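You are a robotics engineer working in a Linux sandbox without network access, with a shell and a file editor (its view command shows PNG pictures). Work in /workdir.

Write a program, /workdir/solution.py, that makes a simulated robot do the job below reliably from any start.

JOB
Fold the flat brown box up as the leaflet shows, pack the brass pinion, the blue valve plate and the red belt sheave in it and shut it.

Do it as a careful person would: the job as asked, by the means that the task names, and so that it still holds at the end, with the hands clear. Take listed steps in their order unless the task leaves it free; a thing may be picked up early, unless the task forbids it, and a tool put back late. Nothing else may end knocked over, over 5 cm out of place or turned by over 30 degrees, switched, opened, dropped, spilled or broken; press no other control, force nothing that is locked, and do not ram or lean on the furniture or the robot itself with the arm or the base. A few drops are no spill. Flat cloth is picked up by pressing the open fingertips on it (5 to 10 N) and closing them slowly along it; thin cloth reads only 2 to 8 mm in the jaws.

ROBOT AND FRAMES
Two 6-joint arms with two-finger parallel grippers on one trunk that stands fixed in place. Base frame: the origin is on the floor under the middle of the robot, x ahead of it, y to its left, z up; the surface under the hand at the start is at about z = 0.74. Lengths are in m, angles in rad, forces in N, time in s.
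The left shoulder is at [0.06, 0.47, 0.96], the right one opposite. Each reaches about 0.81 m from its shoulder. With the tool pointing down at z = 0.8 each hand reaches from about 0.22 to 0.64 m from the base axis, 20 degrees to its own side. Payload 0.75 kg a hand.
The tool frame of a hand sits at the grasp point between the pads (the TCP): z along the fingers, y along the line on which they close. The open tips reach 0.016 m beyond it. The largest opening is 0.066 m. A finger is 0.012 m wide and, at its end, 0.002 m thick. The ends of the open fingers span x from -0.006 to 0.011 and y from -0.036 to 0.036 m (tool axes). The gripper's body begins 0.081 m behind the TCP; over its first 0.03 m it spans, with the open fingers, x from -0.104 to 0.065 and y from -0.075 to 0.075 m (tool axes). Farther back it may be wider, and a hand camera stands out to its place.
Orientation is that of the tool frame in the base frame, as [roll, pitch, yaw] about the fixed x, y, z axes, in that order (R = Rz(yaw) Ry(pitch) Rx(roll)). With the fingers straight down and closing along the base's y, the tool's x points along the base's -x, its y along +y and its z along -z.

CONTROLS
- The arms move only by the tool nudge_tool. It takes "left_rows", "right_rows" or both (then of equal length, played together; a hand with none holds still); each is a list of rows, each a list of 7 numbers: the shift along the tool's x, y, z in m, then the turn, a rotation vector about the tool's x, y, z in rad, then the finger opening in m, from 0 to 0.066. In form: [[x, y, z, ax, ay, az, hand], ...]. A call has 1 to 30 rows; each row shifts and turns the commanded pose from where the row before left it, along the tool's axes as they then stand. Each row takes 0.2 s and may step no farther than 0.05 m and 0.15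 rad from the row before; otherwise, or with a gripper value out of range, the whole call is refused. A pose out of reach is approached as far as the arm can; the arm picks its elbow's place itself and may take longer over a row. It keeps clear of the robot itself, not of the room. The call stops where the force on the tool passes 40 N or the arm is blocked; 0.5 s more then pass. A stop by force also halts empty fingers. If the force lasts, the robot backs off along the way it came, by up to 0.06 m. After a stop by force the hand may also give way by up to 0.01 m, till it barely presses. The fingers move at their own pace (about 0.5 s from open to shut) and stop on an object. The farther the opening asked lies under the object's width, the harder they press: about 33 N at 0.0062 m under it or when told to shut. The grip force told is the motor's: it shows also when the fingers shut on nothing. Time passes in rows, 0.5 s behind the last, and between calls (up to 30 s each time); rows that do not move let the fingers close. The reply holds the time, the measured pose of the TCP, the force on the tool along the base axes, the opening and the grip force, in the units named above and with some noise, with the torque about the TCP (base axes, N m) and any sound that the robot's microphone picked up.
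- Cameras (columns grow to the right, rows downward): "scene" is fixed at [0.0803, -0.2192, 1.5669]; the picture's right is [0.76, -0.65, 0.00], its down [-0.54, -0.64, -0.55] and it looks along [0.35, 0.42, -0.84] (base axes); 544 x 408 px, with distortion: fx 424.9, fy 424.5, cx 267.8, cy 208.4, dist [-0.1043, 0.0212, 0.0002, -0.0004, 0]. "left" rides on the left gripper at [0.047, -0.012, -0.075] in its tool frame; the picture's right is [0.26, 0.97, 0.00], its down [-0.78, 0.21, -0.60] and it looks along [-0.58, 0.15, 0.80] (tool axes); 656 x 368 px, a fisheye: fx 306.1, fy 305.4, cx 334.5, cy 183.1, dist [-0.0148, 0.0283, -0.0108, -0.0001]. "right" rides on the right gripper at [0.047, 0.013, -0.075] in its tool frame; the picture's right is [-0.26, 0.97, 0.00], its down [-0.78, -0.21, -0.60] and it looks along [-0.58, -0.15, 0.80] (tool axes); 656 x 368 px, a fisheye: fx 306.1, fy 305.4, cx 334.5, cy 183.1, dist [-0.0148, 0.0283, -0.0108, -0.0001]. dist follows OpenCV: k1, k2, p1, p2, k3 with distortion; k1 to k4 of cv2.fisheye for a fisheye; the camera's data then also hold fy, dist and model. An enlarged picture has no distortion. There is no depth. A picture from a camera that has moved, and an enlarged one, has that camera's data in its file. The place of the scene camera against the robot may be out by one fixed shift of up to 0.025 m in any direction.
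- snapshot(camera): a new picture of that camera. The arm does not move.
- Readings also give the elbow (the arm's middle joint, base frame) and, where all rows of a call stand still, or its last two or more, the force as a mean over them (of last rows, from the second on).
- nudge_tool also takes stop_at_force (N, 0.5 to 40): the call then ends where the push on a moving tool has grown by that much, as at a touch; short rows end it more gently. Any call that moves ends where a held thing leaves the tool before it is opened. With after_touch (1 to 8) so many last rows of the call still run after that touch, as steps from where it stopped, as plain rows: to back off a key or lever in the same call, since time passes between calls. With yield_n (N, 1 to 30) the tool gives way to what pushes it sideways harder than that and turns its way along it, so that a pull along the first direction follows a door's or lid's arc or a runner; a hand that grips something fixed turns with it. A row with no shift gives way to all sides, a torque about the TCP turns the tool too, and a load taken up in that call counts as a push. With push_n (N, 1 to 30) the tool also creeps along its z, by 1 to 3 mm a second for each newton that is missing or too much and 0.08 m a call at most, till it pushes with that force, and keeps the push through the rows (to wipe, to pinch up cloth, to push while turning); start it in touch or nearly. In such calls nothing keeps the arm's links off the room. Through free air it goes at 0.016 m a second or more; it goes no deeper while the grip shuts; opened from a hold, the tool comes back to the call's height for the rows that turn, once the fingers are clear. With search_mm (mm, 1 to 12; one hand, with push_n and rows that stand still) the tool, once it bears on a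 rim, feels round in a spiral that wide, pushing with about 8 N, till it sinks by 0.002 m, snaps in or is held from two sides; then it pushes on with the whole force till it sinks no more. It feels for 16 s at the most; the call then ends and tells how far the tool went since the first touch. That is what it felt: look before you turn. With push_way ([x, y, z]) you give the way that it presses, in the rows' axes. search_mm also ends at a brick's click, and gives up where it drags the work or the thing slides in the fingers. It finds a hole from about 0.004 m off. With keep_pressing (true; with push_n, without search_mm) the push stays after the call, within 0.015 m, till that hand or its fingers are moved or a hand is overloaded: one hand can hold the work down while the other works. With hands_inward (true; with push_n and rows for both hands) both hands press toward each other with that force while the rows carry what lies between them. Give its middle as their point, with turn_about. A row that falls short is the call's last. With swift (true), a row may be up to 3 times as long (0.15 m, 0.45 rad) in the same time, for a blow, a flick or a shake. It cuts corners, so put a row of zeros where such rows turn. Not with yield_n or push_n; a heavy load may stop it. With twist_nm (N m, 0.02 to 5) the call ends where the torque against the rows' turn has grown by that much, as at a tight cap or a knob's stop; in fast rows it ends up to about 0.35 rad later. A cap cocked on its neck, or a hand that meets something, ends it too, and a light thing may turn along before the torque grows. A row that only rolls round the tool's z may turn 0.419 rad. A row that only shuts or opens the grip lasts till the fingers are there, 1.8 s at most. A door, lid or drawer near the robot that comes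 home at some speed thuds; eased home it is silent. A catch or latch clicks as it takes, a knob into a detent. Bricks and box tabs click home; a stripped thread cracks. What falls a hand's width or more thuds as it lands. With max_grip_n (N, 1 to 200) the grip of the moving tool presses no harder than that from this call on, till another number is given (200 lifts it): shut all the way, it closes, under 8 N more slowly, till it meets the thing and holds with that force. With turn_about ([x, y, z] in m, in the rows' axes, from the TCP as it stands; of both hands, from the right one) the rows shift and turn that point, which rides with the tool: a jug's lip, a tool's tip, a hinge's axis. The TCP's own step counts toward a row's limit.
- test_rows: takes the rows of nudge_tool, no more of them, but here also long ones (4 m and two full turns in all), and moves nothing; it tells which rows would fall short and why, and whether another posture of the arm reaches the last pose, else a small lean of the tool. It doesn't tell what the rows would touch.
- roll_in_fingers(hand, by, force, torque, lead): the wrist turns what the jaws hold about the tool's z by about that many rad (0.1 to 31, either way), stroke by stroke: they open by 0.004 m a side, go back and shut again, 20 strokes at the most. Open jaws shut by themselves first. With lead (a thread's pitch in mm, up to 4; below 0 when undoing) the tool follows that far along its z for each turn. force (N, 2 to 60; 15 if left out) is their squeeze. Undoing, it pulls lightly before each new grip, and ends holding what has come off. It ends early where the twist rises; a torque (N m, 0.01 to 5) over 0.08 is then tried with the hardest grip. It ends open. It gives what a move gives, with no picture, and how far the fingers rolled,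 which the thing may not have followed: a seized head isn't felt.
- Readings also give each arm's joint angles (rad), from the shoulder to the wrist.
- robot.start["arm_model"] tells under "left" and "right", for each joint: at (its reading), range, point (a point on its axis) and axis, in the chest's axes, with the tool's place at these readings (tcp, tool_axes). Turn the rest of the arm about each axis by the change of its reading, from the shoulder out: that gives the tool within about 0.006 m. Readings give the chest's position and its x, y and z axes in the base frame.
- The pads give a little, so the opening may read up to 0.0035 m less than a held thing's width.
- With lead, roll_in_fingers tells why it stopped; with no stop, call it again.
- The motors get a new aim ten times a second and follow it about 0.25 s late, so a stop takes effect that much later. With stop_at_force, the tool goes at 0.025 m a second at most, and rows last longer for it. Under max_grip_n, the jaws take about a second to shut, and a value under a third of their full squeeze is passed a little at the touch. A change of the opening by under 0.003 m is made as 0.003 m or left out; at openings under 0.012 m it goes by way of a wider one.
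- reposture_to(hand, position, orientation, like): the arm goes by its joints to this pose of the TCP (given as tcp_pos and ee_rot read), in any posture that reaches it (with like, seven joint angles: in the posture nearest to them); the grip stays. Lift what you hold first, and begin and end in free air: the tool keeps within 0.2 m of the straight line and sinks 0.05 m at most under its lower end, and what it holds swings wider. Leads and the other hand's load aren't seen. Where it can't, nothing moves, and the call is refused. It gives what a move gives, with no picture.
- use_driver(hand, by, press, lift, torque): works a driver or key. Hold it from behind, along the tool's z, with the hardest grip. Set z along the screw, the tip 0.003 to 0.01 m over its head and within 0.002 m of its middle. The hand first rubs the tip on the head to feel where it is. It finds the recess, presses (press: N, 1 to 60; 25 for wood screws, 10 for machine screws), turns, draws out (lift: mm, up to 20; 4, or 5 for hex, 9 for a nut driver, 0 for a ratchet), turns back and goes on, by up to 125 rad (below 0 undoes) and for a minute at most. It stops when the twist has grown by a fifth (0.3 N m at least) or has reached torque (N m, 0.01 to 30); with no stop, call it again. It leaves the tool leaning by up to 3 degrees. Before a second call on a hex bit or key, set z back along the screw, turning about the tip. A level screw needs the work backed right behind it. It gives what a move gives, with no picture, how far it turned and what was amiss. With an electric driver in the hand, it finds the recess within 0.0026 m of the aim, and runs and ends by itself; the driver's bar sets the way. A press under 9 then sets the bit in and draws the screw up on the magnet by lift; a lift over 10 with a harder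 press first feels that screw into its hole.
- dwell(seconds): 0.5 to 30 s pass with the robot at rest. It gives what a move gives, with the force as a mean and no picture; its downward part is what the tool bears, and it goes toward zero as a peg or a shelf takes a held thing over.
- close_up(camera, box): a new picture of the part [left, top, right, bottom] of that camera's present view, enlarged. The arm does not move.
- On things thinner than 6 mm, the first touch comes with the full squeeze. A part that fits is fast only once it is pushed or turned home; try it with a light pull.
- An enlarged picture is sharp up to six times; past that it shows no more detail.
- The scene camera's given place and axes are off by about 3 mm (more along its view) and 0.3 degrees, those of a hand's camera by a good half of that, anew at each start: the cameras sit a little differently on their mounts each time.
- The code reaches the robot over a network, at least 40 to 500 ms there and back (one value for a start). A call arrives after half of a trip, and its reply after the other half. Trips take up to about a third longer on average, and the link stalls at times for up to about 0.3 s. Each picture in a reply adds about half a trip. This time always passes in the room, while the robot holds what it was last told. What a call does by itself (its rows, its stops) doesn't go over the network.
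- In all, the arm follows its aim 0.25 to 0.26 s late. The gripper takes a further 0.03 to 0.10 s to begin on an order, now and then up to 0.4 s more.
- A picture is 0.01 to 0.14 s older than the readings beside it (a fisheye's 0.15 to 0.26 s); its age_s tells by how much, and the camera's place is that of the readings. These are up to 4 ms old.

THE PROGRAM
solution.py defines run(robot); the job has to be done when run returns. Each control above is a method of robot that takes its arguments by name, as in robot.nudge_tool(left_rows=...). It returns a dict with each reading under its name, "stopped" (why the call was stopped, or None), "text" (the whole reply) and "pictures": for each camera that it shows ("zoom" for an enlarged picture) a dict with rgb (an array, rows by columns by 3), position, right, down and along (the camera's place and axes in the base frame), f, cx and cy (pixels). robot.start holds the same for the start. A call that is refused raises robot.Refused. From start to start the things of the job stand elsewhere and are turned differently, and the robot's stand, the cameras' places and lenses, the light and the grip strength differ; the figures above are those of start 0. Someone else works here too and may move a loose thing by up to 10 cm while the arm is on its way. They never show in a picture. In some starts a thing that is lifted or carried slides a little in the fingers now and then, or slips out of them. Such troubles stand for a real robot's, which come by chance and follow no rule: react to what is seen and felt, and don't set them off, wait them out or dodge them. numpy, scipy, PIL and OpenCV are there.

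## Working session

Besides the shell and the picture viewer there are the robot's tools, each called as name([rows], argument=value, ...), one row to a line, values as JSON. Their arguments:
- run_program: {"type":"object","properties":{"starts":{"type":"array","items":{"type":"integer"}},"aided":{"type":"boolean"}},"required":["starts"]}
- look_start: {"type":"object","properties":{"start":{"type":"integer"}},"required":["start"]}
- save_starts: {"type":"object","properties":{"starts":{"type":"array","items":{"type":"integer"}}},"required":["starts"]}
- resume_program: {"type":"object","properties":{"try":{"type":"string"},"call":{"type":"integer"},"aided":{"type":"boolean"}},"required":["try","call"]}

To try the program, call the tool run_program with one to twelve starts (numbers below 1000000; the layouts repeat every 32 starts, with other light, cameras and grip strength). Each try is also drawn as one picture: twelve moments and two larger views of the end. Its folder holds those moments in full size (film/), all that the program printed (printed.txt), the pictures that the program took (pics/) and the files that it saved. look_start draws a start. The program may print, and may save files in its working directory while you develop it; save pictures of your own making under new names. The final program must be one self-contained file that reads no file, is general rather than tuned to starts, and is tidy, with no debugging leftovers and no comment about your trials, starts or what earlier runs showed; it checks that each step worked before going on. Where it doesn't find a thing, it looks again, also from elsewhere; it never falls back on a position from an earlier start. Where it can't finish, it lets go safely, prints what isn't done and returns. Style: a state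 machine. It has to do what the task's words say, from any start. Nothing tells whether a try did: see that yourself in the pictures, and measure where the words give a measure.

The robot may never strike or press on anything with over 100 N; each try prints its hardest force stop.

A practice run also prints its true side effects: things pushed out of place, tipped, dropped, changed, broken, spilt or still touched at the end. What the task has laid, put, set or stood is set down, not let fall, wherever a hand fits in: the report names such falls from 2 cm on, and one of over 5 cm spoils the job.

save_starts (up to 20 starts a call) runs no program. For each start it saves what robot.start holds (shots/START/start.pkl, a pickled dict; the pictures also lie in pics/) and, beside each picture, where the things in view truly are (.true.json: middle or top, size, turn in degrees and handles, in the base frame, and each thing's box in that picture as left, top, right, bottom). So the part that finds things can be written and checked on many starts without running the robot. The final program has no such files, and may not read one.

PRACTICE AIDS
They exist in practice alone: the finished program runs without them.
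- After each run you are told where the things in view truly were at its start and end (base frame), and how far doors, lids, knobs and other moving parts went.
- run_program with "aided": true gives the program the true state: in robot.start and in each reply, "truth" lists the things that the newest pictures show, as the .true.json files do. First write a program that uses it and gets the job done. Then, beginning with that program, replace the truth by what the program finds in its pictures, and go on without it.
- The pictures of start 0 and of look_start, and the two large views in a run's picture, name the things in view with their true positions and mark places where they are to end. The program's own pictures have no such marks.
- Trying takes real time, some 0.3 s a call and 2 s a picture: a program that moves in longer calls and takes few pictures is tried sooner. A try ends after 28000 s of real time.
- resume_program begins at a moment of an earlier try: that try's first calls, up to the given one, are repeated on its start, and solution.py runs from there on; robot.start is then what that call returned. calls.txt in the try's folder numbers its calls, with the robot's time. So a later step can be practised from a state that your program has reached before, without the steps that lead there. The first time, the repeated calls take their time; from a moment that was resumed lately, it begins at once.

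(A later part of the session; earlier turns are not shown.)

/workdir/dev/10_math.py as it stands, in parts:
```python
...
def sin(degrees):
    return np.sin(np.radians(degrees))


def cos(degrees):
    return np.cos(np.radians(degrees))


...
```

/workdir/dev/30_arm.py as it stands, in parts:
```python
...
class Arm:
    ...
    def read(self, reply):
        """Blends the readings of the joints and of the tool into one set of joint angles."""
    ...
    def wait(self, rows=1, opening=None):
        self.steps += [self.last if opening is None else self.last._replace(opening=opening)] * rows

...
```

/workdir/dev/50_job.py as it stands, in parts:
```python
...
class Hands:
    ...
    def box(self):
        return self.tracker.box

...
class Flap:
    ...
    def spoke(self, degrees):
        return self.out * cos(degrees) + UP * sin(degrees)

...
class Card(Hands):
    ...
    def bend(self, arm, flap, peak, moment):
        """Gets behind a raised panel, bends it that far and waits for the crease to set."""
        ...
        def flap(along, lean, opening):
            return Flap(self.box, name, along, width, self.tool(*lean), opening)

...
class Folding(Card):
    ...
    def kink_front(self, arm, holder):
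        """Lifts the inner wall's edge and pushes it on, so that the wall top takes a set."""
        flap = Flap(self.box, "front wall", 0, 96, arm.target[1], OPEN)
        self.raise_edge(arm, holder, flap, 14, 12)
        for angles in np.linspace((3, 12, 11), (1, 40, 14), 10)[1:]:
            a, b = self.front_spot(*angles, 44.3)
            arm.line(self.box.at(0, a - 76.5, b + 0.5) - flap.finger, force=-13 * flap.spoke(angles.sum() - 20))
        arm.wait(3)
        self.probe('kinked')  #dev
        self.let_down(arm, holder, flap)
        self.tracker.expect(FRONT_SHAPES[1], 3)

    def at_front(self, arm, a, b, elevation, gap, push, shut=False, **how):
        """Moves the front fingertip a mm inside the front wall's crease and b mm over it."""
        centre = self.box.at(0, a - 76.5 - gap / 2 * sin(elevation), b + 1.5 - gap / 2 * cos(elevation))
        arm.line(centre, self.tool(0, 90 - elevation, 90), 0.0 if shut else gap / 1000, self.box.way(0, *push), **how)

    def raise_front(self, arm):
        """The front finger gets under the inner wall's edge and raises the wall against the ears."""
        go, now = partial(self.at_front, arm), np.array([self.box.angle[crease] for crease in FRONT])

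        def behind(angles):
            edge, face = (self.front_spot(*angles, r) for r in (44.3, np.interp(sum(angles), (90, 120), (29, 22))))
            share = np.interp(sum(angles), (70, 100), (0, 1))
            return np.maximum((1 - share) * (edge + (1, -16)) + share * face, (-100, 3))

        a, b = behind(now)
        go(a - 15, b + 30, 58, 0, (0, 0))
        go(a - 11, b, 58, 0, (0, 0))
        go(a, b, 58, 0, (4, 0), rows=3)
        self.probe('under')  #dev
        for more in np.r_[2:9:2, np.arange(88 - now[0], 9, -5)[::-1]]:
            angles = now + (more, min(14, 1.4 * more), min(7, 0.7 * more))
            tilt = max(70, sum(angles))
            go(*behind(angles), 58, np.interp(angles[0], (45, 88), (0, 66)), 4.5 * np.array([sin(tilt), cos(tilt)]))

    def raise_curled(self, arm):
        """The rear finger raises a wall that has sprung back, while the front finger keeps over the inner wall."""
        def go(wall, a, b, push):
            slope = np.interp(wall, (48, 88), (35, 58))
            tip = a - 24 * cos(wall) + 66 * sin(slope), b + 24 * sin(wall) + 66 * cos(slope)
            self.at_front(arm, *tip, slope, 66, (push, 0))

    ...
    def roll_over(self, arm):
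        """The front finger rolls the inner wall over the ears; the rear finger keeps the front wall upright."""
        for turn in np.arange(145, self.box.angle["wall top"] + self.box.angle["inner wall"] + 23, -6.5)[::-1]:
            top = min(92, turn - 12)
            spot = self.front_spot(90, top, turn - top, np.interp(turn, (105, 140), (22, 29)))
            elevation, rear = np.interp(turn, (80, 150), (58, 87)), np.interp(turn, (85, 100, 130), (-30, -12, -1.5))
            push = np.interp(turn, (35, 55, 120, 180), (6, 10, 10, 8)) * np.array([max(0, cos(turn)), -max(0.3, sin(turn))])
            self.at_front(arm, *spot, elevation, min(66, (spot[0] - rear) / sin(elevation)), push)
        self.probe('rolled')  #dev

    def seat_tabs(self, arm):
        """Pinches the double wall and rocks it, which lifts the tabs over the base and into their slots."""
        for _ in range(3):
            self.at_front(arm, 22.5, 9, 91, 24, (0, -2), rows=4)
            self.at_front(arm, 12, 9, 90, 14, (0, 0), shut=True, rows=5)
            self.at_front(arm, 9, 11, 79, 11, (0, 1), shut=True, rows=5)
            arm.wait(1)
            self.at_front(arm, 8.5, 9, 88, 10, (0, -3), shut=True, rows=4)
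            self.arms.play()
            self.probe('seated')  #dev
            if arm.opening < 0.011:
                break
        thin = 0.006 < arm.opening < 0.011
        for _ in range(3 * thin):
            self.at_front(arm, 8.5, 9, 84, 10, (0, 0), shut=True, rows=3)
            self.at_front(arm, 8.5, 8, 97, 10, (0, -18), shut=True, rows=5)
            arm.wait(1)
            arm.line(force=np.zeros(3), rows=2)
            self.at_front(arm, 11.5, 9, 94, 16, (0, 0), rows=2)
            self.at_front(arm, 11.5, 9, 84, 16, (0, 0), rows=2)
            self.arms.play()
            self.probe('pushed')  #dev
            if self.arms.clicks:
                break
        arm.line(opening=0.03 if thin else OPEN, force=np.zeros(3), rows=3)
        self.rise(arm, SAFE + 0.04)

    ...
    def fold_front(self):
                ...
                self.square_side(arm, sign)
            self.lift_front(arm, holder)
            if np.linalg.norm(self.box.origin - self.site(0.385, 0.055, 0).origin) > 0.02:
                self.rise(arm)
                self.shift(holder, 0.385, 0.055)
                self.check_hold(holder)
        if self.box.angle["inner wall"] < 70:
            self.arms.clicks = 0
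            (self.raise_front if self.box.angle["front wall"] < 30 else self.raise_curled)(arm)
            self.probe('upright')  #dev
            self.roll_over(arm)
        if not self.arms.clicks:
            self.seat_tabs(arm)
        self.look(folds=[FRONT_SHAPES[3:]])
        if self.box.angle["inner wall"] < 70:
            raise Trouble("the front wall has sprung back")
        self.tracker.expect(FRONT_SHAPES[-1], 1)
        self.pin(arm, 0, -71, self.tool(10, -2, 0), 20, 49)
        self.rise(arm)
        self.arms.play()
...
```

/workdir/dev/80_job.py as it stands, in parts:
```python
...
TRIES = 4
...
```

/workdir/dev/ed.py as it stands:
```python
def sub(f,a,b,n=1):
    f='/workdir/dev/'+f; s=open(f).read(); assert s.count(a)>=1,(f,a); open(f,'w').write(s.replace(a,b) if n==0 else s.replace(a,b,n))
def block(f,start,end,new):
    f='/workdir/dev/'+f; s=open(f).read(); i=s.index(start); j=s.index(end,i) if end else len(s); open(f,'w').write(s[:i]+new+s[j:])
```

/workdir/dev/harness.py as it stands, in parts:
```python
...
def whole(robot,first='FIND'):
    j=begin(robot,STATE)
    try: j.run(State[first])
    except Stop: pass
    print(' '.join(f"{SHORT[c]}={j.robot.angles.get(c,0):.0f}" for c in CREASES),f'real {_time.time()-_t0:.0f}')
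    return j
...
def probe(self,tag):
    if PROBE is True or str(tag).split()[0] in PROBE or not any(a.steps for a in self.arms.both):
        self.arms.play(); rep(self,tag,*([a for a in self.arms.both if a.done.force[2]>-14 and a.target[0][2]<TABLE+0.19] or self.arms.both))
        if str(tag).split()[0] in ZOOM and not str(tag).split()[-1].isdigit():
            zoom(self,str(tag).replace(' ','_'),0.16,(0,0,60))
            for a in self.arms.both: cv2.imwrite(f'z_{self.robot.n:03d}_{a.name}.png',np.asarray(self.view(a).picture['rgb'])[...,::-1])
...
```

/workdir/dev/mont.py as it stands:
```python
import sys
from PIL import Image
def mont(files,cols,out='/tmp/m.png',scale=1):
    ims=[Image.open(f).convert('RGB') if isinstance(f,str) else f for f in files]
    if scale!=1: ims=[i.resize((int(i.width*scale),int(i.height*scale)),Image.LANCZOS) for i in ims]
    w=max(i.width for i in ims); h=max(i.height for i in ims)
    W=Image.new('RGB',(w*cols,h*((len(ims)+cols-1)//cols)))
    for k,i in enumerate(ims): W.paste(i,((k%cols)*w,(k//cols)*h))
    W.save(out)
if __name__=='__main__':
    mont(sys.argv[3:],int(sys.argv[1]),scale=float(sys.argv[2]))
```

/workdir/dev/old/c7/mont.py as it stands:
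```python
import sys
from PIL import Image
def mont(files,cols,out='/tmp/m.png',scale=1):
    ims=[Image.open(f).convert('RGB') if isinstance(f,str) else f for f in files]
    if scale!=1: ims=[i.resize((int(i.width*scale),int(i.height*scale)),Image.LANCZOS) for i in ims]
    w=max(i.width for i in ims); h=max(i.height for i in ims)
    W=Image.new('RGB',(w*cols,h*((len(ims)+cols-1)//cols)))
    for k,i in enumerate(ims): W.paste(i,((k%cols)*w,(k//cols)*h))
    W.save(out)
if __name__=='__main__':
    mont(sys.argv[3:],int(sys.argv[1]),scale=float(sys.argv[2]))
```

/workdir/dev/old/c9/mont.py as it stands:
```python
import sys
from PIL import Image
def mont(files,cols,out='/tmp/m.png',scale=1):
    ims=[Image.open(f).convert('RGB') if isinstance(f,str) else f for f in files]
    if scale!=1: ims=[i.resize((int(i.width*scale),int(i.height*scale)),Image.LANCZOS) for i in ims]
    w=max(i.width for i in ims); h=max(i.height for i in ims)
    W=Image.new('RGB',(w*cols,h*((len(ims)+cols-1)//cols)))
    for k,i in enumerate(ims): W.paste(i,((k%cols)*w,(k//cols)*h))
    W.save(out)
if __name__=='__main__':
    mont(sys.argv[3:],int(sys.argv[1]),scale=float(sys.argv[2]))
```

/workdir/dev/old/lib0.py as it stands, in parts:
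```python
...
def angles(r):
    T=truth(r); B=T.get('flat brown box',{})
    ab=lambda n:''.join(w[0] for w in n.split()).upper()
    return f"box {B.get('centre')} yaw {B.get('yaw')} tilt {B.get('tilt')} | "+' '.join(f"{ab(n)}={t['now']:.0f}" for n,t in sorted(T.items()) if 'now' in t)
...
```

```bash
cd /workdir; awk '/FRONT_EARS/{f=1} f' runs/116_start26/log.txt | cut -c1-200 | head -60; echo; awk '/## call.*FRONT_WALL/{f=1} /BACK_WALL/{f=0} f' runs/116_start28/log.txt | cut -c1-200; ls runs/116_start26 | tr '\n' ' '
```

```text
## call 171 FRONT_EARS real 324
   drag l -25 F[ 2. -1. 27.] z1
look 177 [374, 69, 121] m0.00 t=317 d[-3  1]-0 @[0.394, 0.022]2 nFE=-24/-25 fBE=95/94 nBE=90/90
look 183 [390, 68, 104] m0.01 t=332 d[-3  1]-0 @[0.394, 0.022]2 nS=82/82 nFE=93/89(6)
look 189 [373, 71, 64] m0.00 t=348 d[-2  2]-0 @[0.393, 0.021]2 fS=76/77 fFE=91/88(6)
## call 189 FRONT_WALL real 373
   drag l -25 F[ 2. -3. 25.] z1
look 194 [393, 72, 75] m0.01 t=357 d[-3  1]-0 @[0.397, 0.09]3
look 199 [402, 83, 148] m0.00 t=370 d[-2  1]-0 @[0.396, 0.09]3 fS=91/90 nS=90/90 fFE=86/90
look 204 [419, 87, 120] m0.00 t=381 d[-3  1]-0 @[0.397, 0.09]3 WT=6/22(3) IW=18/3(3)
   drag l -25 F[ 1. -0. 29.] z0
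look 209 [387, 84, 159] m0.00 t=386 d[-3  2]0 @[0.393, 0.059]3
   seated nS=91 fFE=90 nFE=90 fBE=95 nBE=90 FW=91 WT=58 IW=121 @=[0.393, 0.06]3 | r [0 -74 13] e[0 -1 3] F[-10 -13 10] g8.2
   pushed WT=48 | r [1 -71 12] e[1 2 3] F[7 9 0] g16.6
   pushed  | r [1 -72 10] e[1 1 1] F[8 11 -3] g14.6
   pushed  | r [1 -72 10] e[1 1 0] F[9 11 -3] g14.8
look 219 [395, 79, 141] m0.00 t=417 d[-3  0]0 @[0.393, 0.06]3 fFE=89/91 nFE=89/90 FW=52/52 WT=32/44 IW=72/45(3)
!! Trying to roll the front wall over the ears: the front wall has sprung back
look 224 [480, 442, 523] m0.00 t=426 d[-4  0]0 @[0.393, 0.059]3 nFE=89/85 IW=72/57(3)
## call 224 FRONT_WALL real 468
look 229 [402, 82, 127] m0.01 t=440 d[-2  0]0 @[0.393, 0.058]3
   HALT stopped in row 12 (right hand): the held [('left', [-3.0, 3.0, 5.0], 0.0), ('right', [2.0, 2.0, -1.0], 32.2)]
   HALT stopped in row 6 (right hand): the held  [('left', [-1.0, 4.0, 3.0], 0.0), ('right', [5.0, 7.0, -0.0], 23.5)]
   seated WT=60 | r [0 -72 14] e[0 1 4] F[-7 -7 5] g8.2
   pushed WT=51 | r [0 -71 12] e[0 2 2] F[9 12 -4] g16.3
   pushed  | r [-1 -71 11] e[-1 2 1] F[9 12 -5] g16.3
   pushed IW=119 | r [-2 -70 10] e[-2 3 1] F[8 12 -4] g16.3
look 240 [397, 83, 174] m0.01 t=473 d[-3  1]-0 @[0.394, 0.059]4 IW=72/47(3)
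!! Trying to roll the front wall over the ears: the front wall has sprung back
look 245 [486, 453, 523] m0.00 t=483 d[-4  1]-0 @[0.394, 0.059]4 WT=33/46(3) IW=72/57(3)
## call 245 FRONT_WALL real 534
look 250 [396, 81, 127] m0.01 t=497 d[-2  1]-0 @[0.394, 0.058]4 WT=33/44(3)
   HALT stopped in row 14 (right hand): the held [('left', [-3.0, 3.0, 4.0], 0.0), ('right', [4.0, 7.0, 0.0], 25.3)]
   seated WT=60 | r [0 -72  9] e[0 1 -2] F[-7 -9 4] g8.2
   pushed WT=51 | r [-1 -70  7] e[-1 3 -2] F[10 13 -5] g16.3
   pushed  | r [-2 -69  6] e[-2 4 -4] F[9 13 -5] g16.3
   pushed  | r [-2 -69  7] e[-2 4 -3] F[8 12 0] g16.3
look 260 [399, 82, 151] m0.01 t=528 d[-3  0]-0 @[0.395, 0.059]4 IW=72/47(3)
!! Trying to roll the front wall over the ears: the front wall has sprung back
look 265 [482, 462, 529] m0.00 t=538 d[-4  0]-0 @[0.395, 0.059]4 WT=34/50(3) IW=72/54(3)
## call 265 FRONT_WALL real 598
look 270 [396, 83, 129] m0.01 t=552 d[-3  0]-0 @[0.396, 0.058]4 WT=34/48(3)
   seated WT=60 @=[0.397, 0.06]5 | r [-1 -71 10] e[-1 2 0] F[-7 -9 6] g8.2
   pushed WT=52 IW=117 | r [-2 -68  9] e[-2 5 0] F[9 12 -4] g16.4
   pushed  | r [-2 -68  8] e[-2 5 -1] F[9 12 -4] g16.3
   pushed  | r [-3 -68  7] e[-3 5 -2] F[10 13 -6] g17.2
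look 280 [398, 79, 151] m0.01 t=583 d[-2  0]-1 @[0.396, 0.06]5 WT=34/43 IW=72/45(3)
!! Trying to roll the front wall over the ears: the front wall has sprung back
look 285 [495, 467, 526] m0.00 t=593 d[-4  1]-1 @[0.397, 0.06]5 WT=34/50(3) IW=72/55(3)
!! Not done: roll the front wall over the ears, raise the back wall, pack the three parts, fold the lid's far wing, fold the lid's near wing, fold the lid's flap, shut the lid
!! fS=91 nS=90 fFE=89 nFE=89 fBE=95 nBE=90 FW=52 WT=34 IW=72 BW=0 L=-0 fW=0 nW=0 FL=0 real 659

## call 148 FRONT_WALL real 301
   drag l -25 F[ 1. -4. 27.] z-1
look 153 [351, 79, 108] m0.00 t=273 d[ 0 -2]0 @[0.383, 0.054]2 nFE=92/90
look 158 [348, 86, 143] m0.00 t=286 d[ 0 -1]0 @[0.383, 0.054]2 fS=91/92 nS=89/89
look 163 [341, 87, 124] m0.00 t=298 d[ 1 -2]0 @[0.383, 0.055]2 WT=8/12(3) IW=7/2
   HALT stopped in row 19 (right hand): the held [('left', [1.0, -1.0, 3.0], 0.0), ('right', [6.0, 7.0, 3.0], 23.7)]
   seated nS=90 fFE=90 nFE=90 fBE=94 nBE=90 FW=90 WT=70 IW=108 @=[0.384, 0.055]2 | r [1 -73 18] e[1 0 7] F[-11 -12 11] g9.6
   HEARD 167 click, click
   pushed WT=79 IW=100 | r [0 -74 11] e[0 -1 1] F[7 10 -4] g16.2
look 171 [346, 89, 133] m0.00 t=321 d[ 0 -1]0 @[0.384, 0.055]2 fFE=90/86 nFE=90/89 FW=90/89 WT=79/81(5) IW=100/91(6)
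   pressed WT=84 IW=95 | r [2 -70 82] e[2 1 2] F[1 0 -4] g0.0
calls.txt d_004.jpg d_008.jpg d_012.jpg d_016.jpg d_076.jpg d_080.jpg d_084.jpg d_089.jpg d_093.jpg d_098.jpg d_102.jpg d_107.jpg d_111.jpg d_116.jpg d_120.jpg d_125.jpg d_134.jpg d_140.jpg d_145.jpg d_154.jpg d_160.jpg d_165.jpg d_171.jpg d_177.jpg d_183.jpg d_189.jpg d_194.jpg d_199.jpg d_204.jpg d_209.jpg d_219.jpg d_224.jpg d_229.jpg d_240.jpg d_245.jpg d_250.jpg d_260.jpg d_265.jpg d_270.jpg d_280.jpg d_285.jpg film film.png log.txt pics printed.txt solution.py state_0_FIND.pkl state_107_PLACE.pkl state_116_FAR_SIDE.pkl state_134_NEAR_SIDE.pkl state_154_BACK_EARS.pkl state_16_CLEAR.pkl state_171_FRONT_EARS.pkl state_189_FRONT_WALL.pkl state_224_FRONT_WALL.pkl state_245_FRONT_WALL.pkl state_265_FRONT_WALL.pkl state_71_TURN.pkl t_CLEAR.png t_FAR_SIDE.png t_TURN.png 
```

```bash
cd /workdir; for d in $(ls -d runs/0[89][0-9]_* runs/1[01][0-9]_*); do [ -f $d/log.txt ] || continue; awk -v d=${d#runs/} '/## call.*FRONT_WALL/{f=1} /BACK_WALL/{f=0} f&&/^look/&&!s&&match($0,/WT=[0-9]+/){k=substr($0,RSTART,RLENGTH); if(match($0,/IW=[0-9]+/))k=k" "substr($0,RSTART,RLENGTH)} f&&/seated/&&!s{match($0,/WT=[0-9]+ IW=[0-9]+/); s=substr($0,RSTART,RLENGTH)} f&&/pushed/{p++} f&&/HEARD/&&!h{h="click@" p+0} END{if(s)printf "%s %s > %s %s; ",d,k,s,h}' $d/log.txt; done | sed 's/_start/:/g; s/WT=//g; s/IW=//g'; python3 dev/mont.py 3 1.4 runs/116_start2[689]/t_*.png
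```

```text
082:0 16 > 70 109 click@0; 082:11 17 2 > 96 62 click@0; 082:4 11 > 70 109 click@0; 082:5 7 7 > 72 101 click@0; 082:6 16 3 > 73 107 click@0; 082:8 9 > 83 82 click@0; 084:1 15 > 70 108 click@0; 084:3 12 > 94 65 click@0; 084:4 8 2 > 70 108 click@0; 084:6 18 > 80 100 click@0; 084:7 12 > 70 108 click@0; 084:8 12 2 > 70 108 click@0; 085:1 13 > 70 107 click@0; 085:10 14 > 71 102 click@0; 085:12 11 > 71 103 click@0; 085:13 12 > 81 100 click@0; 085:4 8 3 > 70 109 click@0; 085:9 13 > 80 100 click@0; 091:0 19 > 80 100 click@0; 091:11 18 > 96 62 click@0; 091:12 10 > 95 64 click@0; 091:14 10 2 > 70 108 click@0; 091:15 14 > 80 100 click@0; 091:2 12 > 81 100 click@0; 091:4 8 > 70 108 click@0; 091:5 10 3 > 71 102 click@0; 091:6 18 > 80 100 click@0; 093:0 18 > 80 100 click@0; 093:1 14 > 70 109 click@0; 093:10 14 > 92 68 click@0; 093:13 12 > 81 100 click@0; 093:3 14 > 70 108 click@0; 093:5 10 2 > 73 98 click@0; 093:7 11 > 70 109 click@0; 093:8 12 > 70 108 click@0; 093:9 9 > 70 109 click@0; 096:32 10 17 > 81 100 click@0; 096:33 15 2 > 70 109 click@0; 096:34 19 > 70 105 click@0; 096:36 10 2 > 80 100 click@0; 096:38 6 19 > 59 121 ; 096:43 16 > 80 100 click@0; 096:44 15 > 70 109 click@0; 096:46 14 > 96 62 click@0; 096:47 11 > 70 109 click@0; 097:38 16 > 70 107 click@0; 102:35 15 > 80 100 click@0; 102:38 16 2 > 80 100 click@0; 102:39 15 > 80 100 click@0; 102:41 18 > 80 100 click@0; 102:42 12 > 72 108 click@0; 102:44 15 > 70 108 click@0; 102:45 12 > 70 108 click@0; 102:64 18 2 > 96 63 click@0; 102:75 18 > 80 100 click@0; 102:79 11 2 > 72 101 click@0; 106:121 8 4 > 70 108 click@0; 106:153 7 6 > 80 100 click@0; 106:25 11 > 71 109 click@0; 106:53 7 9 > 79 88 click@0; 106:57 7 8 > 81 100 click@0; 106:89 6 > 80 100 click@0; 116:26 6 18 > 58 121 ; 116:28 8 7 > 70 108 click@0; 116:29 18 2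 > 96 63 click@0; 
```

View /tmp/m.png

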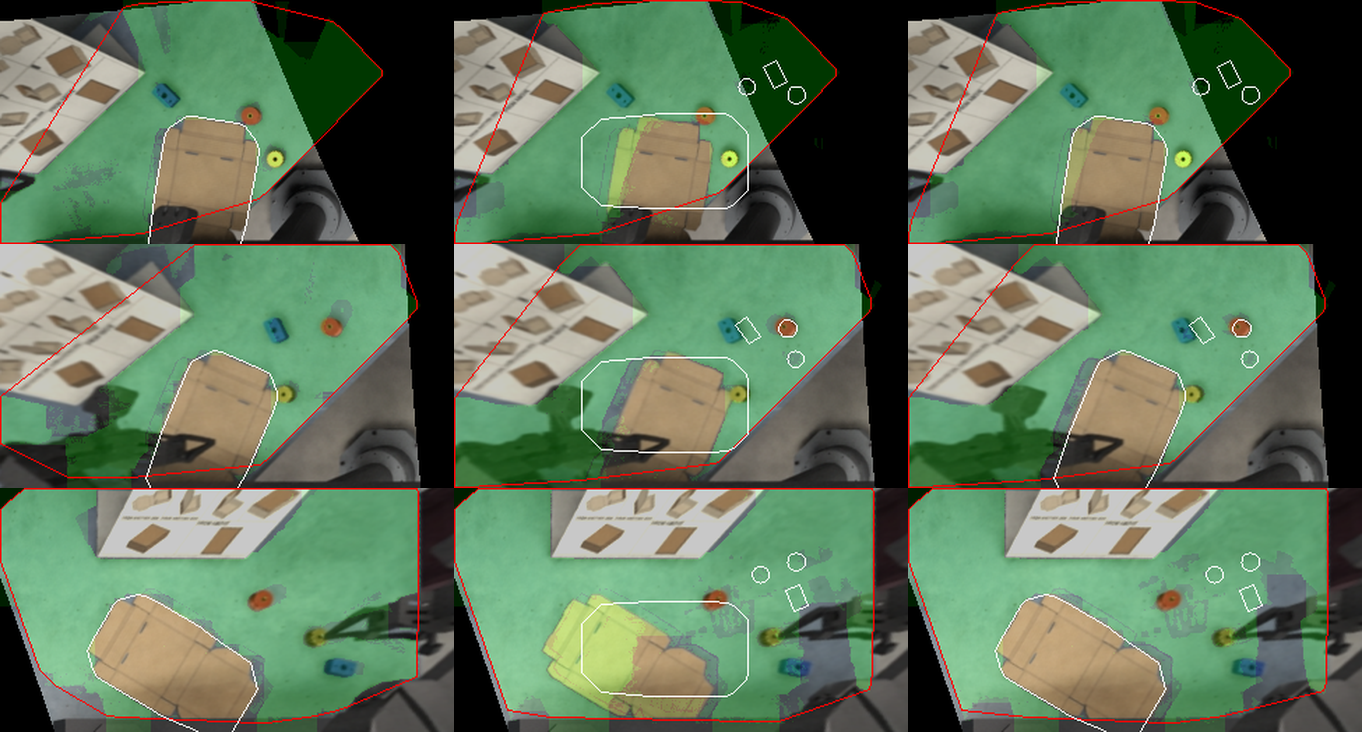

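```bash
cd /workdir; python3 - <<'E'
exec(open('dev/ed.py').read())
F='50_job.py'
sub(F,'''4.5 * np.array([sin(tilt), cos(tilt)]))
''','''4.5 * np.array([sin(tilt), cos(tilt)]))
            if len(arm.steps) > 2: self.probe(f'rf {np.round(angles)}')  #dev
''')
sub(F,'''/ sin(elevation)), push)
''','''/ sin(elevation)), push)
            self.probe(f'ro {turn:.0f}x')  #dev
''')
sub(F,'''force=-13 * flap.spoke(angles.sum() - 20))
''','''force=-13 * flap.spoke(angles.sum() - 20))
            self.probe(f'ki {np.round(angles)}')  #dev
''')
E
cat dev/dbg.py | head -20; dev/mk runs/116_start26/state_189_FRONT_WALL.pkl <<'E'
PROBE=['rf','ro','under','upright','kinked','lifted']; TRIES=1; STOP='BACK_WALL'
def run(robot): whole(robot,'FRONT_WALL')
E
```

```text
import pickle
np.set_printoptions(precision=3, suppress=True, linewidth=200)
TN = {'far side':'right side','near side':'left side','far front ear':'right front ear','near front ear':'left front ear','far back ear':'right back ear','near back ear':'left back ear','far wing':'right lid wing','near wing':'left lid wing','flap':'lid flap'}
SHORT = dict(zip(CREASES,'fS nS fFE nFE fBE nBE FW WT IW BW L fW nW FL'.split()))
def truth(r): return {t['name'].replace('flat brown box ',''):t for t in r.get('truth',[])}
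def true_angles(r):
    T=truth(r); return {c:T[TN.get(c,c)]['now'] for c in CREASES if TN.get(c,c) in T}
def tline(r,all=False):
    B=truth(r).get('flat brown box',{})
    return f"t={r['clock']:.0f} {B.get('centre')} y{B.get('yaw')} t{B.get('tilt')} "+' '.join(f"{SHORT[c]}={a:.0f}" for c,a in true_angles(r).items() if all or abs(a)>=0.5)
def draw(tr,view,name=None):
    im=np.ascontiguousarray(view.picture['rgb']).copy(); im=cv2.resize(im,None,fx=2,fy=2,interpolation=cv2.INTER_CUBIC)
    _,_,px,_,_=tr.outline(view)
    for p in px: cv2.circle(im,tuple(np.int32(np.clip((p*2+0.5)*4,-1e5,1e5))),4,(255,0,0),-1,cv2.LINE_AA,2)
    if name: cv2.imwrite(name,im[...,::-1])
    return im
```

resume_program(try="116_start26", call=189, aided=true)

```text
start 26: the program ran to its end; ended at 441 s after 55 calls; force stops 0; side effects: sb box is still touched; picture: runs/117_start26/film.png
truly, at the start (base frame, m): flat brown box middle [0.334, 0.156, 0.741], turned 81.0 degrees; brass pinion middle [0.397, -0.048, 0.749], turned 127.0 degrees; flat brown box inside top [0.332, 0.156, 0.743], turned 81.0 degrees; blue valve plate middle [0.575, 0.262, 0.749], turned -134.0 degrees; red belt sheave middle [0.518, 0.022, 0.749], turned -82.0 degrees; flat brown box right side middle [0.352, 0.269, 0.741], turned to 0.0 degrees (shut 90.0, open 0.0); flat brown box right front ear middle [0.453, 0.252, 0.741], turned to -0.0 degrees (shut 90.0, open 0.0); leaflet middle [0.568, 0.545, 0.873], turned -47.0 degrees; flat brown box right back ear middle [0.255, 0.285, 0.741], turned to 0.0 degrees (shut 90.0, open 0.0); flat brown box left side middle [0.315, 0.043, 0.741], turned to 0.0 degrees (shut 90.0, open 0.0); flat brown box left back ear middle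 [0.218, 0.06, 0.741], turned to 0.0 degrees (shut 90.0, open 0.0); flat brown box left front ear middle [0.416, 0.027, 0.741], turned to -0.0 degrees (shut 90.0, open 0.0); flat brown box front wall middle [0.432, 0.14, 0.741], turned to -0.0 degrees (shut 90.0, open 0.0); flat brown box wall top middle [0.457, 0.136, 0.741], turned to -0.0 degrees (shut 90.0, open 0.0); flat brown box inner wall middle [0.482, 0.131, 0.741], turned to -0.0 degrees (shut 90.0, open 0.0); flat brown box back wall middle [0.236, 0.172, 0.741], turned to -0.0 degrees (shut 90.0, open 0.0)
truly, at the end (base frame, m): flat brown box middle [0.395, 0.06, 0.741], turned 3.0 degrees; brass pinion middle [0.602, -0.095, 0.749], turned 110.0 degrees; flat brown box inside top [0.395, 0.062, 0.743], turned 3.0 degrees; blue valve plate middle [0.637, -0.175, 0.749], turned 26.0 degrees; red belt sheave middle [0.578, -0.233, 0.749], turned -105.0 degrees; flat brown box wall top middle [0.399, -0.013, 0.787], turned to 87.7 degrees (shut 90.0, open 0.0); flat brown box back wall middle [0.389, 0.159, 0.742], turned to 0.0 degrees (shut 90.0, open 0.0); flat brown box left back ear middle [0.325, 0.129, 0.764], turned to 90.2 degrees (shut 90.0, open 0.0); flat brown box right back ear middle [0.456, 0.135, 0.764], turned to 94.7 degrees (shut 90.0, open 0.0); flat brown box inner wall middle [0.399, -0.009, 0.765], turned to 91.4 degrees (shut 90.0, open 0.0); flat brown box front wall middle [0.399, -0.016, 0.764], turned to 89.4 degrees (shut 90.0, open 0.0); flat brown box right front ear middle [0.462, -0.009, 0.764], turned to 89.6 degrees (shut 90.0, open 0.0); flat brown box left side middle [0.304, 0.055, 0.764], turned to 90.5 degrees (shut 90.0, open 0.0); flat brown box right side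 middle [0.486, 0.066, 0.764], turned to 90.9 degrees (shut 90.0, open 0.0); flat brown box lid middle [0.383, 0.253, 0.742], turned to -0.0 degrees (shut 90.0, open 0.0); flat brown box left lid wing middle [0.279, 0.25, 0.742], turned to 0.1 degrees (shut 90.0, open 0.0)
truly, parts that move: flat brown box right side turns from 90 (shut) to 0 (open) degrees: 0 at the start, 0 to 152.2 on the way, 90.9 at the end; flat brown box right front ear turns from 90 (shut) to 0 (open) degrees: -0 at the start, -47.5 to 133.1 on the way, 89.6 at the end; flat brown box right back ear turns from 90 (shut) to 0 (open) degrees: 0 at the start, -47.5 to 124.3 on the way, 94.7 at the end; flat brown box left side turns from 90 (shut) to 0 (open) degrees: 0 at the start, 0 to 150.1 on the way, 90.5 at the end; flat brown box left back ear turns from 90 (shut) to 0 (open) degrees: 0 at the start, -41.7 to 133.2 on the way, 90.2 at the end; flat brown box left front ear turns from 90 (shut) to 0 (open) degrees: -0 at the start, -41.8 to 135.4 on the way, 89.6 at the end; flat brown box front wall turns from 90 (shut) to 0 (open) degrees: -0 at the start, -0.2 to 90.7 on the way, 89.4 at the end; flat brown box wall top turns from 90 (shut) to 0 (open) degrees: -0 at the start, -0 to 95 on the way, 87.7 at the end
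fS=91 nS=90 fFE=90 nFE=90 fBE=95 nBE=90 FW=89 WT=88 IW=91 BW=0 L=-0 fW=0 nW=0 FL=0 real 414
```

```bash
cd /workdir; cut -c1-170 $(ls -d runs/* | tail -1)/log.txt
```

```text
## call 189 FRONT_WALL real 297
   drag l -25 F[ 1. -3. 26.] z0
look 194 [392, 74, 76] m0.01 t=356 d[-2  1]-0 @[0.397, 0.089]3
look 199 [395, 77, 147] m0.00 t=370 d[-3  2]-0 @[0.397, 0.089]3 fS=91/90 nS=90/90 fFE=88/90
   lifted fS=91 nS=90 fFE=88 nFE=92 fBE=95 nBE=90 FW=3 WT=8 IW=8 @=[0.397, 0.089]3 | r [ 3 -139  28] e[-2 0 -2] F[-2 -17 -3] g66.1
   kinked FW=14 WT=25 IW=22 | r [-8 -112  46] e[-13 10 -4] F[-5 -11  3] g66.0
look 205 [422, 84, 122] m0.00 t=382 d[-2  2]-1 @[0.397, 0.089]3 WT=9/13(3) IW=8/2(3)
   drag l -25 F[ 2. -0. 29.] z0
look 210 [399, 81, 160] m0.00 t=386 d[-3  1]-0 @[0.394, 0.059]3
   under FW=0 WT=8 IW=7 @=[0.394, 0.059]3 | r [-3 -170  5] e[-3 0 0] F[-10 -12  5] g0.0
   rf [ 6. 22.  7.] WT=16 IW=15 | r [-3 -166  17] e[-3 -2 0] F[-5 -10 -3] g0.0
   rf [18. 27. 10.] FW=9 WT=30 IW=25 | r [-3 -146  43] e[-3 3 4] F[-3 -6 -3] g0.0
   rf [33. 27. 10.] FW=23 WT=35 | r [-3 -129  59] e[-3 4 2] F[-1 -5 0] g0.0
   rf [48. 27. 10.] FW=45 WT=32 IW=21 | r [-2 -111  72] e[-2 4 3] F[-5 -8 2] g3.7
   rf [63. 27. 10.] FW=63 WT=29 IW=19 | r [-4 -101  70] e[-4 5 2] F[-6 -8 4] g27.4
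   rf [78. 27. 10.] FW=78 | r [-4 -90 65] e[-4 7 5] F[-5 -7 5] g51.2
   upright fFE=90 FW=89 WT=27 IW=17 | r [-4 -86 58] e[-4 6 4] F[-5 -6 5] g66.0
   ro 41x FW=91 WT=30 IW=19 | r [-4 -80 55] e[-4 4 -1] F[-5 -8 6] g55.0
   ro 48x WT=35 IW=21 | r [-4 -78 52] e[-4 4 -1] F[-4 -8 7] g57.8
   ro 54x fFE=92 WT=40 | r [-4 -77 49] e[-4 4 -1] F[-2 -6 7] g61.0
   ro 60x WT=45 | r [-4 -76 47] e[-4 4 0] F[-5 -4 8] g61.3
   ro 67x WT=52 | r [-4 -74 42] e[-4 5 -1] F[-5 -4 8] g65.8
   ro 74x WT=59 | r [-4 -74 39] e[-4 4 -1] F[-3 -2 7] g65.9
   ro 80x FW=88 WT=70 | r [-4 -75 34] e[-4 2 -3] F[-2 -2 7] g65.8
   ro 86x FW=84 WT=87 | r [-4 -79 28] e[-4 -2 -8] F[-5 -4 5] g65.8
   ro 93x WT=90 IW=24 | r [-4 -75 29] e[-4 -3 -7] F[-5 -6 8] g55.0
   ro 100x IW=26 | r [-4 -71 30] e[-4 -2 -5] F[-6 -6 9] g45.4
   ro 106x FW=87 WT=93 | r [-4 -69 29] e[-4 -1 -5] F[-6 -7 7] g41.8
   ro 112x IW=29 | r [-4 -66 28] e[-4 -1 -4] F[-6 -6 8] g39.1
   ro 119x IW=33 | r [-3 -64 27] e[-3 0 -4] F[-6 -5 6] g36.5
   ro 126x IW=38 | r [-3 -64 26] e[-3 0 -3] F[-6 -7 7] g32.8
   ro 132x nFE=90 IW=46 | r [-3 -64 24] e[-3 -1 -3] F[-9 -9 9] g29.5
   HALT stopped in row 1 (right hand): the held  [('left', [-2.0, 3.0, 4.0], 0.0), ('right', [4.0, 5.0, 2.0], 30.1)]
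   HALT stopped in row 1 (right hand): the held  [('left', [-1.0, 0.0, 1.0], 0.0), ('right', [3.0, 4.0, 0.0], 28.6)]
   ro 138x fFE=90 WT=95 IW=51 | r [-1 -65 21] e[-1 -1 -3] F[-5 -6 3] g28.9
   ro 145x IW=53 | r [-2 -65 21] e[-2 0 -1] F[-6 -7 3] g26.3
   rolled  | r [-2 -65 21] e[-2 0 -1] F[-6 -7 3] g26.3
   HEARD 238 click, click
   seated FW=90 WT=81 IW=100 | r [0 -73 17] e[0 0 6] F[-7 -9 9] g8.5
   pushed IW=97 | r [0 -75  8] e[0 -2 -1] F[9 14 -5] g16.6
look 243 [374, 86, 107] m0.01 t=434 d[-3  1]0 @[0.395, 0.06]3 fFE=90/91 nFE=90/90 FW=89/89 WT=82/81(5) IW=97/91(6)
   pressed WT=88 IW=91 | r [0 -72 79] e[0 -1 -1] F[-1 0 -4] g0.0
## call 244 BACK_WALL real 414
!! fS=91 nS=90 fFE=90 nFE=90 fBE=95 nBE=90 FW=89 WT=88 IW=91 BW=0 L=-0 fW=0 nW=0 FL=0 real 414
```

```bash
cd /workdir; python3 - <<'E'
exec(open('dev/ed.py').read())
F='50_job.py'
sub(F,"np.interp(sum(angles), (90, 120), (29, 22))","np.interp(angles[0], (55, 88), (29, 12))")
sub(F,"np.interp(turn, (105, 140), (22, 29))","np.interp(turn, (40, 115, 145), (10, 12, 24))")
sub(F,"tip = a - 24 * cos(wall)","tip = a - 24 * cos(wall)")
E
dev/mk runs/116_start26/state_224_FRONT_WALL.pkl <<'E'
PROBE=['ro','under','upright','kinked','lifted']; TRIES=1; STOP='BACK_WALL'
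def run(robot): whole(robot,'FRONT_WALL')
E
```

```text
(no output)
```

```bash
cd /workdir; python3 - <<'E'
exec(open('dev/ed.py').read())
F='50_job.py'
block(F,'        def go(wall, a, b, push):','    def roll_over','''        def go(a, b, slope, gap, push):
            self.at_front(arm, a + gap * sin(slope), b + gap * cos(slope), slope, gap, (push, 0))

        first = self.box.angle["front wall"]
        slope = partial(np.interp, xp=(48, 88), fp=(35, 58))
        for a, b in ((-60, 40), (-45, 0), (-45, 0)):
            go(a - 24 * cos(first), b + 24 * sin(first), slope(first), 66, 0)
        for wall, push in np.linspace((first, 0), (90, 8), 10):
            go(-1.5 - 24 * cos(wall), 24 * sin(wall), slope(wall), 66, push)
            self.probe('c')  #dev
        for pose in np.linspace((-1.5, 28, 56, 62, 8), (-1.5, 34, 35, 28, 6), 7):
            go(*pose)
        arm.wait(1)

''')
E
dev/mk runs/116_start26/state_224_FRONT_WALL.pkl <<'E'
PROBE=['ro','under','upright','kinked','lifted']; TRIES=1; STOP='BACK_WALL'
def run(robot): whole(robot,'FRONT_WALL')
E
```

```text
(no output)
```

resume_program(try="116_start26", call=224, aided=true)

```text
start 26: the program ran to its end; ended at 475 s after 19 calls; force stops 1, the hardest at 40 N; side effects: none; picture: runs/118_start26/film.png
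truly, at the start (base frame, m): flat brown box middle [0.334, 0.156, 0.741], turned 81.0 degrees; brass pinion middle [0.397, -0.048, 0.749], turned 127.0 degrees; flat brown box inside top [0.332, 0.156, 0.743], turned 81.0 degrees; blue valve plate middle [0.575, 0.262, 0.749], turned -134.0 degrees; red belt sheave middle [0.518, 0.022, 0.749], turned -82.0 degrees; flat brown box right side middle [0.352, 0.269, 0.741], turned to 0.0 degrees (shut 90.0, open 0.0); flat brown box right front ear middle [0.453, 0.252, 0.741], turned to -0.0 degrees (shut 90.0, open 0.0); leaflet middle [0.568, 0.545, 0.873], turned -47.0 degrees; flat brown box right back ear middle [0.255, 0.285, 0.741], turned to 0.0 degrees (shut 90.0, open 0.0); flat brown box left side middle [0.315, 0.043, 0.741], turned to 0.0 degrees (shut 90.0, open 0.0); flat brown box left back ear middle [0.218, 0.06, 0.741], turned to 0.0 degrees (shut 90.0, open 0.0); flat brown box left front ear middle [0.416, 0.027, 0.741], turned to -0.0 degrees (shut 90.0, open 0.0); flat brown box front wall middle [0.432, 0.14, 0.741], turned to -0.0 degrees (shut 90.0, open 0.0); flat brown box wall top middle [0.457, 0.136, 0.741], turned to -0.0 degrees (shut 90.0, open 0.0); flat brown box inner wall middle [0.482, 0.131, 0.741], turned to -0.0 degrees (shut 90.0, open 0.0); flat brown box back wall middle [0.236, 0.172, 0.741], turned to -0.0 degrees (shut 90.0, open 0.0)
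truly, at the end (base frame, m): flat brown box middle [0.395, 0.043, 0.742], turned 4.0 degrees; brass pinion middle [0.602, -0.095, 0.749], turned 110.0 degrees; flat brown box inside top [0.395, 0.044, 0.743], turned 4.0 degrees; blue valve plate middle [0.637, -0.175, 0.749], turned 26.0 degrees; red belt sheave middle [0.578, -0.233, 0.749], turned -105.0 degrees; flat brown box lid flap middle [0.378, 0.325, 0.742], turned to 0.5 degrees (shut 90.0, open 0.0); flat brown box lid middle [0.383, 0.236, 0.742], turned to 0.0 degrees (shut 90.0, open 0.0); flat brown box wall top middle [0.401, -0.061, 0.781], turned to 32.8 degrees (shut 90.0, open 0.0); flat brown box inner wall middle [0.4, -0.041, 0.792], turned to 72.2 degrees (shut 90.0, open 0.0); flat brown box right lid wing middle [0.487, 0.245, 0.742], turned to 0.3 degrees (shut 90.0, open 0.0); flat brown box left lid wing middle [0.279, 0.232, 0.742], turned to 0.1 degrees (shut 90.0, open 0.0); flat brown box front wall middle [0.401, -0.048, 0.759], turned to 52.3 degrees (shut 90.0, open 0.0); flat brown box left front ear middle [0.337, -0.035, 0.764], turned to 89.0 degrees (shut 90.0, open 0.0); flat brown box right front ear middle [0.462, -0.027, 0.764], turned to 89.3 degrees (shut 90.0, open 0.0); flat brown box back wall middle [0.389, 0.142, 0.742], turned to -0.0 degrees (shut 90.0, open 0.0); flat brown box left back ear middle [0.325, 0.112, 0.764], turned to 90.1 degrees (shut 90.0, open 0.0)
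truly, parts that move: flat brown box right side turns from 90 (shut) to 0 (open) degrees: 0 at the start, 0 to 90.9 on the way, 90.8 at the end; flat brown box right front ear turns from 90 (shut) to 0 (open) degrees: -0 at the start, -0 to 92 on the way, 89.3 at the end; flat brown box right back ear turns from 90 (shut) to 0 (open) degrees: 0 at the start, 0 to 95 on the way, 94.7 at the end; flat brown box left side turns from 90 (shut) to 0 (open) degrees: 0 at the start, 0 to 90.7 on the way, 90.4 at the end; flat brown box left back ear turns from 90 (shut) to 0 (open) degrees: 0 at the start, 0 to 90.4 on the way, 90.1 at the end; flat brown box left front ear turns from 90 (shut) to 0 (open) degrees: -0 at the start, -0 to 92.7 on the way, 89 at the end; flat brown box front wall turns from 90 (shut) to 0 (open) degrees: -0 at the start, -0 to 90.7 on the way, 52.3 at the end; flat brown box wall top turns from 90 (shut) to 0 (open) degrees: -0 at the start, -0 to 59.5 on the way, 32.8 at the end
Trying to roll the front wall over the ears: a move was cut short: stopped in row 13 (left hand): the force on the tool passed its limit at 40 N (the readings are from af
Not done: roll the front wall over the ears, raise the back wall, pack the three parts, fold the lid's far wing, fold the lid's near wing, fold the lid's flap, shut the l
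fS=91 nS=90 fFE=89 nFE=89 fBE=95 nBE=90 FW=52 WT=33 IW=72 BW=-0 L=0 fW=0 nW=0 FL=0 real 151
```

```bash
cd /workdir; cut -c1-170 $(ls -d runs/* | tail -1)/log.txt
```

```text
## call 224 FRONT_WALL real 92
look 229 [401, 88, 126] m0.00 t=436 d[-3  0]0 @[0.393, 0.058]3
   upright fS=90 nS=90 fFE=92 nFE=92 fBE=95 nBE=90 FW=91 WT=32 IW=72 @=[0.393, 0.059]3 | r [-2 -69 45] e[-2 1 -2] F[2 -5 2] g28.6
   ro 126x fFE=89 nFE=89 FW=85 WT=43 IW=100 | r [-4 -68 29] e[-4 -1 -6] F[-6 -7 5] g24.4
   ro 132x FW=87 IW=107 | r [-3 -68 26] e[-3 -1 -6] F[-7 -7 4] g22.1
   ro 138x  | r [-3 -67 25] e[-3 -1 -5] F[-7 -10  4] g21.8
   ro 145x IW=109 | r [-2 -67 23] e[-2 -1 -4] F[-8 -10  5] g22.0
   rolled  | r [-2 -67 23] e[-2 -1 -4] F[-8 -10  5] g22.0
   seated FW=91 WT=60 IW=120 | r [1 -73 11] e[1 0 1] F[-8 -9 6] g8.2
   pushed WT=51 | r [0 -70  9] e[0 3 -1] F[10 12 -4] g16.3
!! Trying to roll the front wall over the ears: a move was cut short: stopped in row 13 (left hand): the force on the tool passed its limit at 40 N (the readings are from
look 243 [483, 471, 526] m0.05 t=474 d[-4  0]-1 @[0.395, 0.043]4 WT=33/49(3) IW=72/52(3)
!! Not done: roll the front wall over the ears, raise the back wall, pack the three parts, fold the lid's far wing, fold the lid's near wing, fold the lid's flap, shut th
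!! fS=91 nS=90 fFE=89 nFE=89 fBE=95 nBE=90 FW=52 WT=33 IW=72 BW=-0 L=0 fW=0 nW=0 FL=0 real 151
```

```bash
cd /workdir; python3 - <<'E'
exec(open('dev/ed.py').read())
F='50_job.py'
sub(F,'''    def seat_tabs(self, arm):''','''    def crimp(self, arm):
        """Pinches the top of the wall and turns it in, in case the inner wall's crease has taken most of the bend."""
        self.at_front(arm, 15, 39, 55, 21, (2, -3), rows=3)
        self.at_front(arm, 12, 39, 55, 16, (9, -13), shut=True, rows=4)
        self.probe('cr 0x')  #dev
        for elevation in (55, 60, 65, 70, 75):
            self.at_front(arm, 12, 53 - 0.28 * elevation, elevation, 15, (10, -19), shut=True, rows=2)
            self.probe(f'cr {elevation}x')  #dev

    def seat_tabs(self, arm):''')
sub(F,'''            (self.raise_front if self.box.angle["front wall"] < 30 else self.raise_curled)(arm)
            self.probe('upright')  #dev
            self.roll_over(arm)
''','''            for move in (self.raise_front, self.roll_over) if flat else (self.raise_curled, self.crimp):
                move(arm)
                self.probe('upright')  #dev
''')
E
dev/mk runs/116_start26/state_224_FRONT_WALL.pkl <<'E'
PROBE=['ro','cr','under','upright','kinked','lifted']; TRIES=1; STOP='BACK_WALL'
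def run(robot): whole(robot,'FRONT_WALL')
E
```

```text
(no output)
```

resume_program(try="116_start26", call=224, aided=true)

```text
start 26: the program ran to its end; ended at 486 s after 26 calls; force stops 0; side effects: none; picture: runs/119_start26/film.png
truly, at the start (base frame, m): flat brown box middle [0.334, 0.156, 0.741], turned 81.0 degrees; brass pinion middle [0.397, -0.048, 0.749], turned 127.0 degrees; flat brown box inside top [0.332, 0.156, 0.743], turned 81.0 degrees; blue valve plate middle [0.575, 0.262, 0.749], turned -134.0 degrees; red belt sheave middle [0.518, 0.022, 0.749], turned -82.0 degrees; flat brown box right side middle [0.352, 0.269, 0.741], turned to 0.0 degrees (shut 90.0, open 0.0); flat brown box right front ear middle [0.453, 0.252, 0.741], turned to -0.0 degrees (shut 90.0, open 0.0); leaflet middle [0.568, 0.545, 0.873], turned -47.0 degrees; flat brown box right back ear middle [0.255, 0.285, 0.741], turned to 0.0 degrees (shut 90.0, open 0.0); flat brown box left side middle [0.315, 0.043, 0.741], turned to 0.0 degrees (shut 90.0, open 0.0); flat brown box left back ear middle [0.218, 0.06, 0.741], turned to 0.0 degrees (shut 90.0, open 0.0); flat brown box left front ear middle [0.416, 0.027, 0.741], turned to -0.0 degrees (shut 90.0, open 0.0); flat brown box front wall middle [0.432, 0.14, 0.741], turned to -0.0 degrees (shut 90.0, open 0.0); flat brown box wall top middle [0.457, 0.136, 0.741], turned to -0.0 degrees (shut 90.0, open 0.0); flat brown box inner wall middle [0.482, 0.131, 0.741], turned to -0.0 degrees (shut 90.0, open 0.0); flat brown box back wall middle [0.236, 0.172, 0.741], turned to -0.0 degrees (shut 90.0, open 0.0)
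truly, at the end (base frame, m): flat brown box middle [0.394, 0.06, 0.742], turned 4.0 degrees; brass pinion middle [0.602, -0.095, 0.749], turned 110.0 degrees; flat brown box inside top [0.394, 0.062, 0.743], turned 4.0 degrees; blue valve plate middle [0.637, -0.175, 0.749], turned 26.0 degrees; red belt sheave middle [0.578, -0.233, 0.749], turned -105.0 degrees; flat brown box lid flap middle [0.375, 0.342, 0.742], turned to 0.0 degrees (shut 90.0, open 0.0); flat brown box lid middle [0.381, 0.253, 0.742], turned to -0.0 degrees (shut 90.0, open 0.0); flat brown box right lid wing middle [0.485, 0.263, 0.742], turned to 0.1 degrees (shut 90.0, open 0.0); flat brown box wall top middle [0.402, -0.044, 0.781], turned to 36.7 degrees (shut 90.0, open 0.0); flat brown box left lid wing middle [0.277, 0.249, 0.742], turned to 0.1 degrees (shut 90.0, open 0.0); flat brown box inner wall middle [0.4, -0.023, 0.791], turned to 72.2 degrees (shut 90.0, open 0.0); flat brown box front wall middle [0.401, -0.03, 0.759], turned to 52.3 degrees (shut 90.0, open 0.0); flat brown box back wall middle [0.388, 0.159, 0.742], turned to 0.0 degrees (shut 90.0, open 0.0); flat brown box left front ear middle [0.337, -0.018, 0.764], turned to 89.0 degrees (shut 90.0, open 0.0); flat brown box right back ear middle [0.455, 0.136, 0.764], turned to 94.7 degrees (shut 90.0, open 0.0); flat brown box left back ear middle [0.324, 0.128, 0.764], turned to 90.2 degrees (shut 90.0, open 0.0)
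truly, parts that move: flat brown box right side turns from 90 (shut) to 0 (open) degrees: 0 at the start, 0 to 90.7 on the way, 90.7 at the end; flat brown box right front ear turns from 90 (shut) to 0 (open) degrees: -0 at the start, -0 to 92.1 on the way, 89.3 at the end; flat brown box right back ear turns from 90 (shut) to 0 (open) degrees: 0 at the start, 0 to 94.7 on the way, 94.7 at the end; flat brown box left side turns from 90 (shut) to 0 (open) degrees: 0 at the start, 0 to 90.2 on the way, 90.1 at the end; flat brown box left back ear turns from 90 (shut) to 0 (open) degrees: 0 at the start, 0 to 90.2 on the way, 90.2 at the end; flat brown box left front ear turns from 90 (shut) to 0 (open) degrees: -0 at the start, -0 to 92.1 on the way, 89 at the end; flat brown box front wall turns from 90 (shut) to 0 (open) degrees: -0 at the start, -0 to 90.6 on the way, 52.3 at the end; flat brown box wall top turns from 90 (shut) to 0 (open) degrees: -0 at the start, -0 to 68.5 on the way, 36.7 at the end
Trying to roll the front wall over the ears: the front wall has sprung back
Not done: roll the front wall over the ears, raise the back wall, pack the three parts, fold the lid's far wing, fold the lid's near wing, fold the lid's flap, shut the l
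fS=91 nS=90 fFE=89 nFE=89 fBE=95 nBE=90 FW=52 WT=37 IW=72 BW=0 L=-0 fW=0 nW=0 FL=0 real 74
```

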